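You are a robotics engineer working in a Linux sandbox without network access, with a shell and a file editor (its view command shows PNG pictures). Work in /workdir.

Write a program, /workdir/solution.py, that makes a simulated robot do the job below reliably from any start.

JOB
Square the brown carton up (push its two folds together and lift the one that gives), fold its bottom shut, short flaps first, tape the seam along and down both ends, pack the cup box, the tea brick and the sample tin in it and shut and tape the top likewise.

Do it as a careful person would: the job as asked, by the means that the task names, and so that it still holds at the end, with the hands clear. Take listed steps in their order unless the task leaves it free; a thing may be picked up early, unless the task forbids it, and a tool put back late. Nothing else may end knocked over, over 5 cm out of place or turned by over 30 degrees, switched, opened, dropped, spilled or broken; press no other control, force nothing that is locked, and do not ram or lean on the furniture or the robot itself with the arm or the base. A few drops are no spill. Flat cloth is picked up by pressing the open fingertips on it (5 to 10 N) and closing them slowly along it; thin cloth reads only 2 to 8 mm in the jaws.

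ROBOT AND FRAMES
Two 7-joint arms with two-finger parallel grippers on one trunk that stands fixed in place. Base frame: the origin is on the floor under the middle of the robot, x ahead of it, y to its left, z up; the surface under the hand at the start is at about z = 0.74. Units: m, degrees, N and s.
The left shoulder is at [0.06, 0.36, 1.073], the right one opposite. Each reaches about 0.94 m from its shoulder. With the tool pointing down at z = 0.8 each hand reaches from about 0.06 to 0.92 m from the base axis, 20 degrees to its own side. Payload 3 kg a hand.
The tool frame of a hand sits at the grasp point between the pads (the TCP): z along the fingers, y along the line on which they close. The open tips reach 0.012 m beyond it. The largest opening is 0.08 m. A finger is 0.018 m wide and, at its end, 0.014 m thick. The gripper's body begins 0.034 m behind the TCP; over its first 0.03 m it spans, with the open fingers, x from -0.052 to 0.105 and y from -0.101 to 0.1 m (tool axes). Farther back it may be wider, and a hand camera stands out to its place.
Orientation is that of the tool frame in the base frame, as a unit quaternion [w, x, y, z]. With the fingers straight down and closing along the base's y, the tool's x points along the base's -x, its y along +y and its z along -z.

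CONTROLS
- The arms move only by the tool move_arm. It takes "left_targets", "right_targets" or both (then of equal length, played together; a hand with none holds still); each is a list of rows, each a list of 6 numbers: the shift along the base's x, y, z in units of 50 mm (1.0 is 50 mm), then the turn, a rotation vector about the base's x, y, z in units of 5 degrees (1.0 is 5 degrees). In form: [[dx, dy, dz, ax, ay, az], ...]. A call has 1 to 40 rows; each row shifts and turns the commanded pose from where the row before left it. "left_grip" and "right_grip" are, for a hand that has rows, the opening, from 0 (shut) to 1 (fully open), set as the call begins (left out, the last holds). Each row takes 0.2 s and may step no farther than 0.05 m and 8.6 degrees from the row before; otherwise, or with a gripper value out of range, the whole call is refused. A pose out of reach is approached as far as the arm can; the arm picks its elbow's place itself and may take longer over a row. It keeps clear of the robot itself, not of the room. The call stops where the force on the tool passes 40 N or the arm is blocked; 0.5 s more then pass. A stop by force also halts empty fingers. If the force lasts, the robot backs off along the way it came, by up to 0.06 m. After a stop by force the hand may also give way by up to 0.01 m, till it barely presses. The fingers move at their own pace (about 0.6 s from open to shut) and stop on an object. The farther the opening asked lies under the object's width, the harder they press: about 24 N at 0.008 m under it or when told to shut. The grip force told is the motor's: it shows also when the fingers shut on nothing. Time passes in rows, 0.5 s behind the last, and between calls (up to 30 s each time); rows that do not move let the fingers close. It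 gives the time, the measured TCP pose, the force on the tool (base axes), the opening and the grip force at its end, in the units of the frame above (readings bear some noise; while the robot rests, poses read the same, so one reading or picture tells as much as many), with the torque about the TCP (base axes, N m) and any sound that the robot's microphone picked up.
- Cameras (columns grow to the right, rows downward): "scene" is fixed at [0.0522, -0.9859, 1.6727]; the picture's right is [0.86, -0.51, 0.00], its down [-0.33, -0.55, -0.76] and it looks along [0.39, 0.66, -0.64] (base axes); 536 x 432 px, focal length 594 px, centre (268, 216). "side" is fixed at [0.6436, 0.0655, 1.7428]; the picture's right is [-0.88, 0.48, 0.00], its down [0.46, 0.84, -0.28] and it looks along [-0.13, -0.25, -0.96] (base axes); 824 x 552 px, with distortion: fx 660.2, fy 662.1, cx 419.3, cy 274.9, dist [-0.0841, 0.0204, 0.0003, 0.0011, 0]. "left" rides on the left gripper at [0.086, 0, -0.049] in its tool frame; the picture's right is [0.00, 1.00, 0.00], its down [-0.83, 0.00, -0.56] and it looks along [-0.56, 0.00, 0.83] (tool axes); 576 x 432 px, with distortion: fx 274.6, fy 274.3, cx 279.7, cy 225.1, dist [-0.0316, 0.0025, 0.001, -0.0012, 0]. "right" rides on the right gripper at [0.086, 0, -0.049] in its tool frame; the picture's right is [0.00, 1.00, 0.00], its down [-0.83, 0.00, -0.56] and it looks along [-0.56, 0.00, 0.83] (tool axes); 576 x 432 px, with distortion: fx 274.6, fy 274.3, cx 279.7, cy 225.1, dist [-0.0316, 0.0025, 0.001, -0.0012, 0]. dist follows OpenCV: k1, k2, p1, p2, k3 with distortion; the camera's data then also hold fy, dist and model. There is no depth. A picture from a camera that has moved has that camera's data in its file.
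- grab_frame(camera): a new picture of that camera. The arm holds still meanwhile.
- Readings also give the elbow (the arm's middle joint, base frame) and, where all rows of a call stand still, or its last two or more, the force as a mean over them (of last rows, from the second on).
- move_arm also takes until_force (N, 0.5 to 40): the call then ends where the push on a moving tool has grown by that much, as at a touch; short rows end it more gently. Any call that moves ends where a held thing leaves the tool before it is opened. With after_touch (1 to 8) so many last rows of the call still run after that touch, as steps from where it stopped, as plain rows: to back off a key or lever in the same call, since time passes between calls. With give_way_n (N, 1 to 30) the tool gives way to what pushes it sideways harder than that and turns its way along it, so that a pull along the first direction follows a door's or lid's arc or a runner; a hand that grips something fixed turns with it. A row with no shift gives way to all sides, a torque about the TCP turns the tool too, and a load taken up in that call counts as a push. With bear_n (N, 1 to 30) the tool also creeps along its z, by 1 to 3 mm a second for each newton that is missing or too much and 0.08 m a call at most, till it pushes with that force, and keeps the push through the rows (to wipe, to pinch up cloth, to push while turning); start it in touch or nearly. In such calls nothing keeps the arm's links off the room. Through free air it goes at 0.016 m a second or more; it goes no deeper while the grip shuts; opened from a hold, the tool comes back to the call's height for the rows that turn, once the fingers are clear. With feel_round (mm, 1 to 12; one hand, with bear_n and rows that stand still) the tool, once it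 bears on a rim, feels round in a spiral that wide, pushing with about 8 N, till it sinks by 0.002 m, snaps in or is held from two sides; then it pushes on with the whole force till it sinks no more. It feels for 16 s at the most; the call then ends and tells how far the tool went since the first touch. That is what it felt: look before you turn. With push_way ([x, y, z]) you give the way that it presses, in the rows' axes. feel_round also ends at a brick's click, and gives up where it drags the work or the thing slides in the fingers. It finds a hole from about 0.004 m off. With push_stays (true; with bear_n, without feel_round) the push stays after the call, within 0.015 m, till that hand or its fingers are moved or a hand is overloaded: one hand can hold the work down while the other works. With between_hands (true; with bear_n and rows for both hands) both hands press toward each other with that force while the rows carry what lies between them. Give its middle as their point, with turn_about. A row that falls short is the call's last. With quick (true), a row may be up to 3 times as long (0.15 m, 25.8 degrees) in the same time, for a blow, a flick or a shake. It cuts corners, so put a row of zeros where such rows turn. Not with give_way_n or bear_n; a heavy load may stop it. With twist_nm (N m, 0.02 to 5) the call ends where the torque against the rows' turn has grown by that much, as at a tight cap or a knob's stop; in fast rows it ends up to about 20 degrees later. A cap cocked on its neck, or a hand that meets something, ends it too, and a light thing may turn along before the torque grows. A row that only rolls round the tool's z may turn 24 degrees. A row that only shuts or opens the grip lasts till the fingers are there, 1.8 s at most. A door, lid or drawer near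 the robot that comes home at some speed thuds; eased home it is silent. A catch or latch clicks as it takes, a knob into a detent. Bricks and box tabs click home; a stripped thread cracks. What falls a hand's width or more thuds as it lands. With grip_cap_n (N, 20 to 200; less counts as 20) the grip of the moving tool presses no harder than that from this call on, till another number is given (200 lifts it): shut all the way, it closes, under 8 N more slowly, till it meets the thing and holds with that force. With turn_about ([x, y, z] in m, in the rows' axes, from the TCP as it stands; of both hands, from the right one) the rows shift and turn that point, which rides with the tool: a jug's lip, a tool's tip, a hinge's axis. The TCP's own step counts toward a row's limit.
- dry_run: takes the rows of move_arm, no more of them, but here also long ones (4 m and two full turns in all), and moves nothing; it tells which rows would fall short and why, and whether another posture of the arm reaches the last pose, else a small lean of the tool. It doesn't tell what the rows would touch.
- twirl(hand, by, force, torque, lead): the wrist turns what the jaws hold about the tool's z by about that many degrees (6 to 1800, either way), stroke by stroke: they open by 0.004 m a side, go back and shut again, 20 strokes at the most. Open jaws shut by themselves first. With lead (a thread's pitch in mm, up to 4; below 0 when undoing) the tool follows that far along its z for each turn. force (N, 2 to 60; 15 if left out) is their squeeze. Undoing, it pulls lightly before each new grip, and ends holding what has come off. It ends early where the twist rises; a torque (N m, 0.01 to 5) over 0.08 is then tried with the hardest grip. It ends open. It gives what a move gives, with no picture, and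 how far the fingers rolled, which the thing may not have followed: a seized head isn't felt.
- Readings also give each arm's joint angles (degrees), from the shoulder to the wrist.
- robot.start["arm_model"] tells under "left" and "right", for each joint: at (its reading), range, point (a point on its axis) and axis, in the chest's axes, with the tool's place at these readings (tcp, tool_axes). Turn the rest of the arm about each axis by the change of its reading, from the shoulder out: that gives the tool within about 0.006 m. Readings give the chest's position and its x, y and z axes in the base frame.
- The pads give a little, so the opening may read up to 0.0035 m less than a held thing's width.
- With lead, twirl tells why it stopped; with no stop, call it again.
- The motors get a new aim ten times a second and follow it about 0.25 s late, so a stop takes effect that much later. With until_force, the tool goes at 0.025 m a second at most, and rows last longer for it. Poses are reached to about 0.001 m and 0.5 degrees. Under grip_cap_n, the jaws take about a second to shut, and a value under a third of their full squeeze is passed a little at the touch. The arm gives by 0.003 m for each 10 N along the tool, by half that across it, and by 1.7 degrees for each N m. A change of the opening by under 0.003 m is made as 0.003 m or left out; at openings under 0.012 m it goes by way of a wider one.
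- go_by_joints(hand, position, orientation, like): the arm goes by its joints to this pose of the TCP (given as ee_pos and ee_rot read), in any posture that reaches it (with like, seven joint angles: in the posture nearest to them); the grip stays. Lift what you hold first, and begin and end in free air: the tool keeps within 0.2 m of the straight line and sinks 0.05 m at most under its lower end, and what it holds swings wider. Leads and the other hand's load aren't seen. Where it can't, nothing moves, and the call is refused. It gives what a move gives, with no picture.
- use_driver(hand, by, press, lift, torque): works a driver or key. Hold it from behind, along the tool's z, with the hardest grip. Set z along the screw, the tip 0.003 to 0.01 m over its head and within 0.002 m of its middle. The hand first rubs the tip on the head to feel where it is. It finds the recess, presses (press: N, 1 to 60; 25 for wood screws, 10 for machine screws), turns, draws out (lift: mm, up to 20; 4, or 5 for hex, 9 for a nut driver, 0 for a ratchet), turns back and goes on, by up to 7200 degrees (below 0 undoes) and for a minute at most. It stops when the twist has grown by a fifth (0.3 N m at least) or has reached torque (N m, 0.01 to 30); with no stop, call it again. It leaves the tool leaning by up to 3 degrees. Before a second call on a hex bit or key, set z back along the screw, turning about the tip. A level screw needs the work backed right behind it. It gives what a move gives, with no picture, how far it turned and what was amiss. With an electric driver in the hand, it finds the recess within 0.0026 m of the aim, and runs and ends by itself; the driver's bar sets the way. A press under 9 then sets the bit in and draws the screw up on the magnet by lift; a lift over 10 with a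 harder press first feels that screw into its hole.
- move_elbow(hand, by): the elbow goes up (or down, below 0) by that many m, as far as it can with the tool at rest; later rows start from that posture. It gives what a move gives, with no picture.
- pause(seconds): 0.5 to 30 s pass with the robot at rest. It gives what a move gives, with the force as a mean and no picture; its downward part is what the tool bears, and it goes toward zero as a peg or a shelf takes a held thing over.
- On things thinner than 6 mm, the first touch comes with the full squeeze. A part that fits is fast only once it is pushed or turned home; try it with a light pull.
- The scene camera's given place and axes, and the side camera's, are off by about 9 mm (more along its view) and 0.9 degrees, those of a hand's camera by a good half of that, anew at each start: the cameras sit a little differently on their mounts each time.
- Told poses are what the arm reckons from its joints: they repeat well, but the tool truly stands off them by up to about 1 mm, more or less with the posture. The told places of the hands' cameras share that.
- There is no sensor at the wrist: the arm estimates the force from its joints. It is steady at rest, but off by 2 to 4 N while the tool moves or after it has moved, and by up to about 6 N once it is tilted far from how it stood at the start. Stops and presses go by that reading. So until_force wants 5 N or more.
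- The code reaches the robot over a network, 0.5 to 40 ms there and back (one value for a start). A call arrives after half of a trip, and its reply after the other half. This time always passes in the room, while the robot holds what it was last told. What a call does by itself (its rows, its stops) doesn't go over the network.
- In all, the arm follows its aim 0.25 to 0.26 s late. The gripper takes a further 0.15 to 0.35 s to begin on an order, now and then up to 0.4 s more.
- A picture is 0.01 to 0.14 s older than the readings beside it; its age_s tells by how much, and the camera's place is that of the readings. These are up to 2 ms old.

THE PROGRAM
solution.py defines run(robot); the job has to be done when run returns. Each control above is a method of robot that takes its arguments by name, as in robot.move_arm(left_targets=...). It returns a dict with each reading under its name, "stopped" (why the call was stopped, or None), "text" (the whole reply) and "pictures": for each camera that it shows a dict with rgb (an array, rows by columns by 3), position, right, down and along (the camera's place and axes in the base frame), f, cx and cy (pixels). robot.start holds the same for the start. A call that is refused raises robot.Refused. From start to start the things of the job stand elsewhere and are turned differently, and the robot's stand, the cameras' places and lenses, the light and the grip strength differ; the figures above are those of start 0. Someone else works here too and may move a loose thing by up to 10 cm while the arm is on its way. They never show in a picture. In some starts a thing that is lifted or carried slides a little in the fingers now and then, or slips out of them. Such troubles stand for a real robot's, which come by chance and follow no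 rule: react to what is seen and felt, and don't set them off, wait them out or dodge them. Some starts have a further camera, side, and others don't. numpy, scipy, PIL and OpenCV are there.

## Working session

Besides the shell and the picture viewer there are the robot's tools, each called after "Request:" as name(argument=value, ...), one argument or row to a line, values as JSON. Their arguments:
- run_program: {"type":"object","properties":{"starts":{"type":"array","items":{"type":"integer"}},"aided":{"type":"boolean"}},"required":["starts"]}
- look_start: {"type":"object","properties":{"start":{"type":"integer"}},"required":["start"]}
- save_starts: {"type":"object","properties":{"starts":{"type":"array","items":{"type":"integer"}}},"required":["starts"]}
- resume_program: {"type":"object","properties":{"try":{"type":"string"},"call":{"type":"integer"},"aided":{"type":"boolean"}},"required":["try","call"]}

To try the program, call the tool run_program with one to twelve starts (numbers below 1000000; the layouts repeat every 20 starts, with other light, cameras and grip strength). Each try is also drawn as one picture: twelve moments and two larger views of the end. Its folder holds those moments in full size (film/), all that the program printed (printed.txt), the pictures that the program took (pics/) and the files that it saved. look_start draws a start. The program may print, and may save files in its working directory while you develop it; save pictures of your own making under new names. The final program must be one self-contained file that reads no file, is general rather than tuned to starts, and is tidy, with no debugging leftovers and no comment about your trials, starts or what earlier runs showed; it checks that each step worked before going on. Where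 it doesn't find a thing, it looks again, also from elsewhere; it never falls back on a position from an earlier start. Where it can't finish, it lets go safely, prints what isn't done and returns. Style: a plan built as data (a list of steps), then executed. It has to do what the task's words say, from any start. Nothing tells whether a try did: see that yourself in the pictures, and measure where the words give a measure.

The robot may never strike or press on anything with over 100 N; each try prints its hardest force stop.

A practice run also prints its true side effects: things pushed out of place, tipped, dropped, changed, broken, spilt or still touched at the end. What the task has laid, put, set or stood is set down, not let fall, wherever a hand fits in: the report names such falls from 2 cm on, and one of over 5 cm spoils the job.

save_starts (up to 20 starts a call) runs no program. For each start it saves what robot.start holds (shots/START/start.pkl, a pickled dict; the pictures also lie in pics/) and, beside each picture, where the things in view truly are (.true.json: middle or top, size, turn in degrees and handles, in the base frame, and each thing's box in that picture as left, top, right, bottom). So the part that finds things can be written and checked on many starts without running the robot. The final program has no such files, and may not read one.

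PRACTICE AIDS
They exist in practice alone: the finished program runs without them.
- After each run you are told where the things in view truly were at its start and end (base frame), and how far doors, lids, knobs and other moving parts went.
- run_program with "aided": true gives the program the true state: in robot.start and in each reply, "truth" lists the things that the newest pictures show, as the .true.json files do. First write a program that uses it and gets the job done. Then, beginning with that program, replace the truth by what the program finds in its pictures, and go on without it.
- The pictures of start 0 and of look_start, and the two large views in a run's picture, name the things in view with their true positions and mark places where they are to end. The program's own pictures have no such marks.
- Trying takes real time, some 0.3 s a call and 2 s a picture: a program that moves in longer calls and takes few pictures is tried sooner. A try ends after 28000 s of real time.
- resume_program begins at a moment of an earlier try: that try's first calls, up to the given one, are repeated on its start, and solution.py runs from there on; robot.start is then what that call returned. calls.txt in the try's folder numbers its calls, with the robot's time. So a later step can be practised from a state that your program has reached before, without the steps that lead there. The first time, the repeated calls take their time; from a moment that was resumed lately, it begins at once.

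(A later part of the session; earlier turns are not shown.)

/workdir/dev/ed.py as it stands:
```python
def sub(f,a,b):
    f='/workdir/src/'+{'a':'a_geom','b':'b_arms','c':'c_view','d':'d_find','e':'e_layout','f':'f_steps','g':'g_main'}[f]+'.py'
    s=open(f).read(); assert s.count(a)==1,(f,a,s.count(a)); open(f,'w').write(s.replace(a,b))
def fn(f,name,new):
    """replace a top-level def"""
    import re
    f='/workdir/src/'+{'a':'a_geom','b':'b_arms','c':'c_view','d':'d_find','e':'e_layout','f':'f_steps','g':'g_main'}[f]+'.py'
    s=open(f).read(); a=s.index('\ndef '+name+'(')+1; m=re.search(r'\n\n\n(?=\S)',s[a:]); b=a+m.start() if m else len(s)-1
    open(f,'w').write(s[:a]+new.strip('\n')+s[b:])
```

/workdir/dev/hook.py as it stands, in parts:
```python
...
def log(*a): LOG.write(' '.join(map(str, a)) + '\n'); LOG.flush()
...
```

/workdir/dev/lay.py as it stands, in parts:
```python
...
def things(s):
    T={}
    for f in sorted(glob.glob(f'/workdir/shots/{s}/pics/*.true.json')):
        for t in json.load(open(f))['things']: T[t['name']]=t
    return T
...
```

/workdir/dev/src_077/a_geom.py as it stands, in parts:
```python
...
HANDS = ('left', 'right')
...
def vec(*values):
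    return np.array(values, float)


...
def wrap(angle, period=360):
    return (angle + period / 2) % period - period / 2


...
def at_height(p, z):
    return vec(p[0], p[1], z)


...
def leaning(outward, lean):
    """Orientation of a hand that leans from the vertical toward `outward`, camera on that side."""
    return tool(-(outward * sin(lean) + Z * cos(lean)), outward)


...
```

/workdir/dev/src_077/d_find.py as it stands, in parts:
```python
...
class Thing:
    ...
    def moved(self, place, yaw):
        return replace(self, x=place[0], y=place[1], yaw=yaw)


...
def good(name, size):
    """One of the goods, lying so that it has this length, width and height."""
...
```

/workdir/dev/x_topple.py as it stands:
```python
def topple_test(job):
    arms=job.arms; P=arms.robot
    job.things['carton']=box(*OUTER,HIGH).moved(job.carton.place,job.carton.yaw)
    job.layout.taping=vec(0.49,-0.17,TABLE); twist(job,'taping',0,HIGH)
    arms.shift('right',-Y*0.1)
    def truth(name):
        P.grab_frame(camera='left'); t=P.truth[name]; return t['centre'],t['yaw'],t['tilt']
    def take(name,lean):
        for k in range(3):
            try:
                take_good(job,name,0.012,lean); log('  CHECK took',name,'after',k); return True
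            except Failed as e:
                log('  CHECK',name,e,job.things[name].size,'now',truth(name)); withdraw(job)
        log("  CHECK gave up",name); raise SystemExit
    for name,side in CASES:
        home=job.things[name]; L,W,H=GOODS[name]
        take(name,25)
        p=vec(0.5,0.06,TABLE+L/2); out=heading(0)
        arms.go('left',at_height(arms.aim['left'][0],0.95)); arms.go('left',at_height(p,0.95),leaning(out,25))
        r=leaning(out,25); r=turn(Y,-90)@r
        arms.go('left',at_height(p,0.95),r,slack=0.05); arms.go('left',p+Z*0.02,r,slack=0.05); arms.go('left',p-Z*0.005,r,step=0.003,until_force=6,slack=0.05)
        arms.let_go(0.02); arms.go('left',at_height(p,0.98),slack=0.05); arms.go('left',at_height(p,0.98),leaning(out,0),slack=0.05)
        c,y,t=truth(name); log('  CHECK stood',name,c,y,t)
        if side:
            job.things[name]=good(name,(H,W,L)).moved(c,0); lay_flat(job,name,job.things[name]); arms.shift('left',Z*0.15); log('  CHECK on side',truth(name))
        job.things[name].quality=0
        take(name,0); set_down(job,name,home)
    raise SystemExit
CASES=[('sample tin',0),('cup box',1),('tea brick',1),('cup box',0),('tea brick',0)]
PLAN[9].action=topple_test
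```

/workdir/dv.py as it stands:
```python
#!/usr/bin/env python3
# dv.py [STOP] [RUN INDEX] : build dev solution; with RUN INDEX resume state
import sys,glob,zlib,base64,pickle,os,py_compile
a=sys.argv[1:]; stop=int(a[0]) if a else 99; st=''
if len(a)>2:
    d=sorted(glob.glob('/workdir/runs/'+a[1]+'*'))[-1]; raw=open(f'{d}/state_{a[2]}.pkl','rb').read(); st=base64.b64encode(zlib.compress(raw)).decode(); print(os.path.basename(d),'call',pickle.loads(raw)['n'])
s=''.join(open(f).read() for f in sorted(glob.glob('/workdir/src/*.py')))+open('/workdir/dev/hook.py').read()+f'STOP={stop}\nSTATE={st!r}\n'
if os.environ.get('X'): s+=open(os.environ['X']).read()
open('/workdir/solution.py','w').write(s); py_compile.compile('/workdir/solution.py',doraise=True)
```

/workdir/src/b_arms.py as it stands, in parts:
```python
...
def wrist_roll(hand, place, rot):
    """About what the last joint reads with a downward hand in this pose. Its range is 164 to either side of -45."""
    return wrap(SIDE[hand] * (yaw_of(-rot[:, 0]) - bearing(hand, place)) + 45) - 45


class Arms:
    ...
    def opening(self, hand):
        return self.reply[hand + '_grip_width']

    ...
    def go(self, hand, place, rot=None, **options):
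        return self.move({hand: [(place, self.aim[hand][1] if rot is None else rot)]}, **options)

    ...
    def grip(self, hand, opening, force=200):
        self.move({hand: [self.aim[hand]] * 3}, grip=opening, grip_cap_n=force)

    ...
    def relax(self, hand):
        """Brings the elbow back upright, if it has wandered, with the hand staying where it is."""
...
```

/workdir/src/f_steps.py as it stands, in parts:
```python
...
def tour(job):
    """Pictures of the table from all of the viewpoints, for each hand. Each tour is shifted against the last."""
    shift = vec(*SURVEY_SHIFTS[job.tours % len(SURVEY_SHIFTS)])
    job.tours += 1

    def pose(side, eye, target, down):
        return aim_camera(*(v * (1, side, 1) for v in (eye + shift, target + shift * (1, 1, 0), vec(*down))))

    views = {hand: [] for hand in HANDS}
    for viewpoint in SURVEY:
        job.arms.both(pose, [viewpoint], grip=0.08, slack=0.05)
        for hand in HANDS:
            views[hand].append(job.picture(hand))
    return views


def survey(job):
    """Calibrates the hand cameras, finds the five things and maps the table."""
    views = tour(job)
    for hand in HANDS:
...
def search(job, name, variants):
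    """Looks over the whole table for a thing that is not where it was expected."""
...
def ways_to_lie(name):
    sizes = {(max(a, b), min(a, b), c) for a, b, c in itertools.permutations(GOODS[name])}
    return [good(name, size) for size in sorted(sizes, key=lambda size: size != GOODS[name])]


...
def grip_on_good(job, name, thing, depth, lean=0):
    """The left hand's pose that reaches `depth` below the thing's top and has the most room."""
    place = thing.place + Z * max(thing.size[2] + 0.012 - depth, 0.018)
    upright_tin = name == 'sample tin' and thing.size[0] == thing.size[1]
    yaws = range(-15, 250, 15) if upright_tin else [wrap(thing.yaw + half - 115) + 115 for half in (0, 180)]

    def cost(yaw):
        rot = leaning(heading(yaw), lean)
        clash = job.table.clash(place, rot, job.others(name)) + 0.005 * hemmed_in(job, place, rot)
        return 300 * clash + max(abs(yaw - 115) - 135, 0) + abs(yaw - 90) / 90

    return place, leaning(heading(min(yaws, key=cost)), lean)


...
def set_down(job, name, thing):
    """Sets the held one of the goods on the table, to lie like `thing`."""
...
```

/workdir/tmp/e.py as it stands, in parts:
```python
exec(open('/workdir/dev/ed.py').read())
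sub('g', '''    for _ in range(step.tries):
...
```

```bash
cd /workdir && grep -v " pic " runs/094*/log.txt | sed 's/move //' | tr -s ' ' | cut -c1-190 | sed -n 9,30p; grep -v " pic " runs/093*/log.txt | sed 's/move //' | tr -s ' ' | cut -c1-190 | sed -n 16,20p
```

```text
 .163 308s l[0.547 0.216 0.829] F[ 0 -1 1] g80 q[ 14 18 3 136 -61 26 118] 
 locate green 0.5482 0.2186 82.9 q0.77 []
 SEE sample tin q0.77 err [-0.8 0.6] -62.1 tilt 0
 .165 312s l[0.548 0.219 0.829] F[1 0 1] g73 q[ -7 37 10 108 -146 -32 78] 
 .166 314s l[0.547 0.219 0.784] F[ 0 -1 0] g73 q[ -8 43 11 107 -144 -29 73] 
 .167 316s l[0.547 0.219 0.784] F[ 0 -1 0] g54 q[ -8 43 11 107 -144 -29 73] 
 .168 317s paus l[0.547 0.219 0.784] F[ 0 -1 0] g54 q[ -8 43 11 107 -144 -29 73] r[ 0.491 -0.395 1.061] F[ 0 -1 0] g56 q[ 5 -17 -16 139 18 63 -110] 
 .169 318s l[0.548 0.22 0.845] F[ 0 -1 -2] g54 q[ -13 37 18 107 -156 -33 87] 
 CHECK took sample tin after 0
 .170 320s l[0.546 0.218 0.866] F[ 0 0 -1] g54 q[ -18 35 26 108 -164 -32 95] 
 FAILED the left hand fell short of its aim
 .171 321s l[0.545 0.218 0.876] F[-1 -1 1] g54 q[ -19 33 27 109 -163 -33 95] 
 .172 322s r[ 0.49 -0.396 1.182] F[ 0 -1 -1] g56 q[ 4 -22 -16 125 16 80 -104] 
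 .173 323s l[0.544 0.217 0.875] F[0 0 0] g54 q[ -17 33 26 109 -164 -32 96] 
 .174 324s l[0.541 0.211 0.882] F[ 0 0 -1] g80 q[ -16 32 26 109 -164 -33 96] r[ 0.494 -0.392 1.18 ] F[-1 -2 0] g80 q[ 5 -21 -15 125 14 80 -102] thud 
 SEE carton 0.490 -0.170 0.0 q0.00 [0] err None fbf=50 cpu 0.0
 FAILED check the left hand fell short of its aim
 .175 325s l[0.541 0.211 0.892] F[ 0 -1 0] g80 q[ -16 30 26 110 -163 -33 96] 
 .176 326s r[ 0.494 -0.391 1.2 ] F[0 0 0] g80 q[ 5 -21 -15 122 14 82 -101] 
 .177 326s l[0.54 0.212 0.892] F[ 0 -1 0] g80 q[ -16 30 25 110 -164 -33 96] 
END call 177 326.5 bbf=50 fbf=50 lbf=90 rbf=90 rw=87
 .169 315s l[0.548 0.217 0.843] F[ 0 -1 0] g54 q[ 31 16 -17 140 -62 14 105] 
 CHECK took sample tin after 0
 .170 316s l[0.548 0.218 0.949] F[ 1 -1 0] g54 q[ 29 0 -12 143 -43 27 85] 
 .171 323s l[0.5 0.058 0.949] F[1 0 0] g54 q[ 27 18 4 111 12 73 -154] 
 .172 326s l[0.5 0.059 0.95 ] F[ 0 -1 1] g54 q[ 41 4 1 143 -119 44 -31] 
```

```bash
cd /workdir && python3 - <<'E'
exec(open('/workdir/dev/ed.py').read())
sub('f',"        return 300 * clash + max(abs(yaw - 115) - 135, 0) + abs(yaw - 90) / 90","        twisted = max(abs(wrist_roll('left', place, rot) + 45) + 2 * lean - 152, 0)\n        return 300 * clash + twisted + abs(wrap(yaw - 90)) / 90")
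sub('f',"else [wrap(thing.yaw + half - 115) + 115 for half in (0, 180)]","else (thing.yaw, thing.yaw + 180)")
sub('g',"""    for hand in HANDS:
        with suppress(Failed):
            if not arms.load:
                arms.grip(hand, min(arms.opening(hand) + 0.012, 0.08))
            arms.go(hand, at_height(arms.aim[hand][0], np.clip(arms.aim[hand][0][2] + 0.12, 1.0, 1.2)), step=0.025)
""","""    for hand in HANDS:
        with suppress(Failed):
            if not arms.load:
                arms.grip(hand, min(arms.opening(hand) + 0.012, 0.08))
            arms.go(hand, at_height(arms.aim[hand][0], np.clip(arms.aim[hand][0][2] + 0.12, 1.0, 1.2)), step=0.025)
        if arms.reply[hand + '_joint angles'][5] < 0:       # the wrist has flipped over
            arms.relax(hand)
""")
E
grep -h "move" runs/0{77,80,85}*/log.txt | grep -o "q\[[^]]*\]" | tr -d 'q[]' | awk '{if($6<10)c++; n++} END{print c,n}'; sed -i 's/take(name,25)/take(name,15)/; s/leaning(out,25)/leaning(out,15)/g; s/turn(Y,-90)/turn(Y,-80)/' dev/x_topple.py; X=dev/x_topple.py ./dv.py 10 085_start40 9
```

```text
408 12118
085_start40 call 155
```

Request:
resume_program(
  try="085_start40",
  call=155,
  aided=true,
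)

```text
start 40: the program ran to its end; ended at 823 s after 339 calls; force stops 0; side effects: none; picture: runs/095_start40/film.png
truly, at the start (base frame, m): brown carton middle [0.513, -0.225, 0.742], turned -171.0 degrees; cup box middle [0.471, 0.122, 0.762], turned -135.0 degrees; brown carton inside top [0.504, -0.177, 0.813], turned -171.0 degrees; tea brick middle [0.636, 0.083, 0.753], turned 57.0 degrees; sample tin middle [0.515, -0.01, 0.762], turned -36.0 degrees; leaflet middle [0.804, 0.23, 0.873], turned -90.0 degrees; brown carton left top flap middle [0.557, -0.307, 0.748], turned to 0.0 degrees (shut 90.0, open 0.0); leaflet middle [0.804, -0.325, 0.873], turned -90.0 degrees; brown carton front top flap middle [0.528, -0.316, 0.742], turned to 0.0 degrees (shut 90.0, open 0.0); brown carton left wall middle [0.542, -0.221, 0.748], turned to 2.0 degrees (shut 90.0, open 0.0); celadon strainer middle [0.555, 0.295, 0.752], turned 90.0 degrees; small caddy middle [0.473, 0.265, 0.765], turned 90.0 degrees; bamboo scoop middle [0.623, 0.34, 0.747], turned -90.0 degrees; red tape gun middle [0.454, -0.548, 0.769], turned 5.0 degrees; brown carton back top flap middle [0.39, -0.338, 0.751], turned to 0.0 degrees (shut 90.0, open 0.0); brown carton left bottom flap middle [0.528, -0.134, 0.748], turned to 0.0 degrees (shut 90.0, open 0.0)
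truly, at the end (base frame, m): 
truly, parts that move: brown carton left top flap turns from 90 (shut) to 0 (open) degrees: 0 at the start, 0 to 0 on the way, 0 at the end; brown carton front top flap turns from 90 (shut) to 0 (open) degrees: 0 at the start, 0 to 0.2 on the way, 0.2 at the end; brown carton left wall turns from 90 (shut) to 0 (open) degrees: 2 at the start, 2 to 87.4 on the way, 87.2 at the end; brown carton back top flap turns from 90 (shut) to 0 (open) degrees: 0 at the start, 0 to 1 on the way, 0.8 at the end; brown carton left bottom flap turns from 90 (shut) to 0 (open) degrees: 0 at the start, 0 to 90.7 on the way, 90.7 at the end; brown carton front bottom flap turns from 90 (shut) to 0 (open) degrees: 50.5 at the start, 50.5 to 50.5 on the way, 50.5 at the end; brown carton back bottom flap turns from 90 (shut) to 0 (open) degrees: 50.7 at the start, 50.7 to 50.7 on the way, 50.7 at the end; brown carton right bottom flap turns from 90 (shut) to 0 (open) degrees: 90.5 at the start, 90.4 to 90.5 on the way, 90.4 at the end
```

```bash
cd /workdir; grep -E "CHECK|FAIL|Error" runs/095*/log.txt | cut -c1-160
```

```text
  CHECK took sample tin after 0
  CHECK stood sample tin [0.515, 0.061, 0.768] -91.0 89
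  CHECK sample tin the sample tin had toppled (0.055, 0.044, 0.055) now ([0.516, 0.065, 0.767], -91.0, 89)
  CHECK took sample tin after 1
  CHECK took cup box after 0
  CHECK stood cup box [0.402, 0.164, 0.762] 180.0 0
  CHECK on side ([0.402, 0.164, 0.762], 180.0, 0)
  CHECK cup box the cup box had toppled (0.054, 0.044, 0.1) now ([0.402, 0.164, 0.762], 180.0, 0)
  CHECK took cup box after 1
  CHECK took tea brick after 0
  CHECK stood tea brick [0.632, 0.165, 0.753] -180.0 0
  CHECK on side ([0.632, 0.165, 0.753], -180.0, 0)
  CHECK tea brick the tea brick had toppled (0.052, 0.026, 0.09) now ([0.632, 0.165, 0.753], -180.0, 0)
  CHECK took tea brick after 1
  CHECK took cup box after 0
  CHECK stood cup box [0.402, 0.164, 0.762] 180.0 0
  CHECK cup box the cup box had toppled (0.054, 0.044, 0.1) now ([0.402, 0.164, 0.762], 180.0, 0)
  CHECK took cup box after 1
  CHECK took tea brick after 0
  CHECK stood tea brick [0.632, 0.165, 0.753] -180.0 0
  CHECK tea brick the tea brick had toppled (0.052, 0.026, 0.09) now ([0.632, 0.165, 0.753], -180.0, 0)
  CHECK took tea brick after 1
```

```bash
cd /workdir && python3 - <<'E'
s=open('dev/x_topple.py').read()
s=s.replace("job.things[name]=good(name,(H,W,L)).moved(c,0); lay_flat","search(job,name,ways_to_lie(name)); t=job.things[name]; log('  CHECK seen',t.size,t.x,t.y,t.yaw); job.things[name]=good(name,(H,W,L)).moved(t.place,t.yaw+90); arms.go('left',vec(.5,.1,1.0),leaning(Y,0)); lay_flat")
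s=s.replace("CASES=[('sample tin',0),('cup box',1),('tea brick',1),('cup box',0),('tea brick',0)]","CASES=[('cup box',1),('tea brick',1)]").replace("take(name,0); set_down(job,name,home)","take(name,0); set_down(job,name,home)")
open('dev/x_topple.py','w').write(s)
E
X=dev/x_topple.py ./dv.py 10 085_start40 9
```

```text
085_start40 call 155
```

Request:
resume_program(
  try="085_start40",
  call=155,
  aided=true,
)

```text
start 40: the program ran to its end; ended at 549 s after 172 calls; force stops 0; side effects: none; picture: runs/096_start40/film.png
truly, at the start (base frame, m): brown carton middle [0.513, -0.225, 0.742], turned -171.0 degrees; cup box middle [0.471, 0.122, 0.762], turned -135.0 degrees; brown carton inside top [0.504, -0.177, 0.813], turned -171.0 degrees; tea brick middle [0.636, 0.083, 0.753], turned 57.0 degrees; sample tin middle [0.515, -0.01, 0.762], turned -36.0 degrees; leaflet middle [0.804, 0.23, 0.873], turned -90.0 degrees; brown carton left top flap middle [0.557, -0.307, 0.748], turned to 0.0 degrees (shut 90.0, open 0.0); leaflet middle [0.804, -0.325, 0.873], turned -90.0 degrees; brown carton front top flap middle [0.528, -0.316, 0.742], turned to 0.0 degrees (shut 90.0, open 0.0); brown carton left wall middle [0.542, -0.221, 0.748], turned to 2.0 degrees (shut 90.0, open 0.0); celadon strainer middle [0.555, 0.295, 0.752], turned 90.0 degrees; small caddy middle [0.473, 0.265, 0.765], turned 90.0 degrees; bamboo scoop middle [0.623, 0.34, 0.747], turned -90.0 degrees; red tape gun middle [0.454, -0.548, 0.769], turned 5.0 degrees; brown carton back top flap middle [0.39, -0.338, 0.751], turned to 0.0 degrees (shut 90.0, open 0.0); brown carton left bottom flap middle [0.528, -0.134, 0.748], turned to 0.0 degrees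 (shut 90.0, open 0.0)
truly, at the end (base frame, m): 
truly, parts that move: brown carton left top flap turns from 90 (shut) to 0 (open) degrees: 0 at the start, 0 to 0 on the way, 0 at the end; brown carton front top flap turns from 90 (shut) to 0 (open) degrees: 0 at the start, 0 to 0.4 on the way, 0.4 at the end; brown carton left wall turns from 90 (shut) to 0 (open) degrees: 2 at the start, 2 to 87.4 on the way, 87.2 at the end; brown carton back top flap turns from 90 (shut) to 0 (open) degrees: 0 at the start, 0 to 1 on the way, 0.7 at the end; brown carton left bottom flap turns from 90 (shut) to 0 (open) degrees: 0 at the start, 0 to 90.7 on the way, 90.7 at the end; brown carton front bottom flap turns from 90 (shut) to 0 (open) degrees: 50.5 at the start, 50.4 to 50.5 on the way, 50.4 at the end; brown carton back bottom flap turns from 90 (shut) to 0 (open) degrees: 50.7 at the start, 50.7 to 50.7 on the way, 50.7 at the end; brown carton right bottom flap turns from 90 (shut) to 0 (open) degrees: 90.5 at the start, 90.4 to 90.5 on the way, 90.4 at the end
```

```bash
cd /workdir; grep -E "CHECK|FAIL|Error|locate|SEE" runs/096*/log.txt | cut -c1-160
```

```text
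    locate blue 0.4006 0.1632 0.0 q0.84 []
  SEE cup box q0.84 err [-2.4 -0.8] 0.0 tilt 0
  CHECK took cup box after 0
  CHECK stood cup box [0.512, 0.06, 0.79] 0.0 90
    locate blue 0.5120 0.0578 88.3 q0.91 []
  CHECK seen (0.054, 0.044, 0.1) 0.5120327478436517 0.05777841760209685 88.2836794351294
  CHECK on side ([0.512, 0.093, 0.767], -92.0, 90)
    locate blue 0.5117 0.0882 88.4 q0.86 []
    locate blue 0.5101 0.0912 88.0 q0.95 []
  SEE cup box q0.95 err [-1.9 -1.8] -0.0 tilt 90
  CHECK cup box the cup box had toppled (0.1, 0.044, 0.054) now ([0.491, 0.094, 0.762], -92.0, 180)
    locate blue 0.4968 0.0925 87.4 q0.93 []
    locate blue 0.4955 0.0921 88.3 q0.95 []
  SEE cup box q0.95 err [-1.5 -1.9] 0.3 tilt 180
  CHECK took cup box after 1
    locate cream 0.6316 0.1633 0.6 q0.90 []
  SEE tea brick q0.90 err [-0.4 -1.7] 0.6 tilt 0
  CHECK took tea brick after 0
  CHECK stood tea brick [0.504, 0.06, 0.785] 0.0 90
    locate cream 0.5037 0.0587 89.4 q0.90 []
  CHECK seen (0.052, 0.026, 0.09) 0.503681904099501 0.058744942644289956 89.4309866076193
  CHECK on side ([0.503, 0.089, 0.766], 90.0, 90)
    locate cream 0.5035 0.0849 90.7 q0.60 []
    locate cream 0.5021 0.0873 90.0 q0.94 []
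  SEE tea brick q0.94 err [-0.9 -1.7] 0.0 tilt 90
  CHECK tea brick the tea brick had toppled (0.09, 0.026, 0.052) now ([0.491, 0.088, 0.753], 87.0, 180)
    locate cream 0.4914 0.0864 87.5 q0.76 []
    locate cream 0.4902 0.0873 86.9 q0.95 []
  SEE tea brick q0.95 err [-0.8 -0.7] -0.1 tilt 180
  CHECK took tea brick after 1
```

```bash
cd /workdir; cat dev/x_gdrop.py; cp -r src src_bak_096
```

```text
# lets go of each of the goods once, somewhere on its way to the box
SHARES=globals().get('SHARES',(0.2,0.75))
_take=take_good; _done=set()
def take_good(job,name,depth,lean=0):
    _take(job,name,depth,lean)
    if not job.carton.size or name in _done or name not in globals().get('WHICH',GOODS): return
    _done.add(name); arms=job.arms
    rng=np.random.default_rng(int(job.gun_rest.x*1e6)+len(_done))
    s=rng.uniform(*SHARES); way=[st.action.__closure__ for st in ALL][0]
    along,cam={'cup box':(0.019,180),'tea brick':(0,140),'sample tin':(-0.046,0)}[name]
    arms.go('left',at_height(arms.aim['left'][0],0.965),step=0.025)
    B=arms.aim['left']; A=at_height(job.carton.place+heading(job.carton.yaw)*along,0.965),leaning(heading(job.carton.yaw+cam),lean)
    mix=lambda s:(B[0]+(A[0]-B[0])*s,Rotation.from_rotvec(Rotation.from_matrix(A[1]@B[1].T).as_rotvec()*s).as_matrix()@B[1])
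    arms.go('left',*mix(max(s-.12,0.01)),step=0.025); arms.load=None
    log('  CHECK drop',name,'%.2f'%s,mix(s)[0]-job.carton.place)
    with suppress(Failed): arms.go('left',*mix(min(s+.12,1)),grip=0.08,step=.02)
    arms.wait(1)
    raise Slipped(name)
_search=search
def search(job,name,variants):
    try: _search(job,name,variants)
    finally:
        t=job.things.get(name); tr=job.arms.robot.truth.get(name)
        if t and tr: log('  SEE search',name,'%.3f %.3f yaw %.0f q%.2f'%(t.x,t.y,t.yaw,t.quality),t.size,'true',(tr['centre'],tr['yaw'],tr['tilt']),'call',job.arms.robot.n)
_slide=slide
def slide(job,goal,*a): log('  CHECK slide',goal-job.layout.work); _slide(job,goal,*a)
_ip=is_packed
def _note(step):
    chk=step.check
    def c(job):
        r=chk(job); T=job.arms.robot.truth
        log('  CHECK goods',r,{n:(np.round((vec(*T[n]['centre'])-job.carton.place)*1000).astype(int).tolist(),T[n]['yaw'],T[n]['tilt']) for n in GOODS if n in T}); return r
    step.check=c
for _k in (15,16,17): _note(PLAN[_k])
```

```bash
cd /workdir && sed -i "s/if not job.carton.size or name in _done/if job.arms.reply['left_grip_force']<22.5 or not job.carton.size or name in _done/" dev/x_gdrop.py && X=dev/x_gdrop.py ./dv.py
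```

```text
(no output)
```

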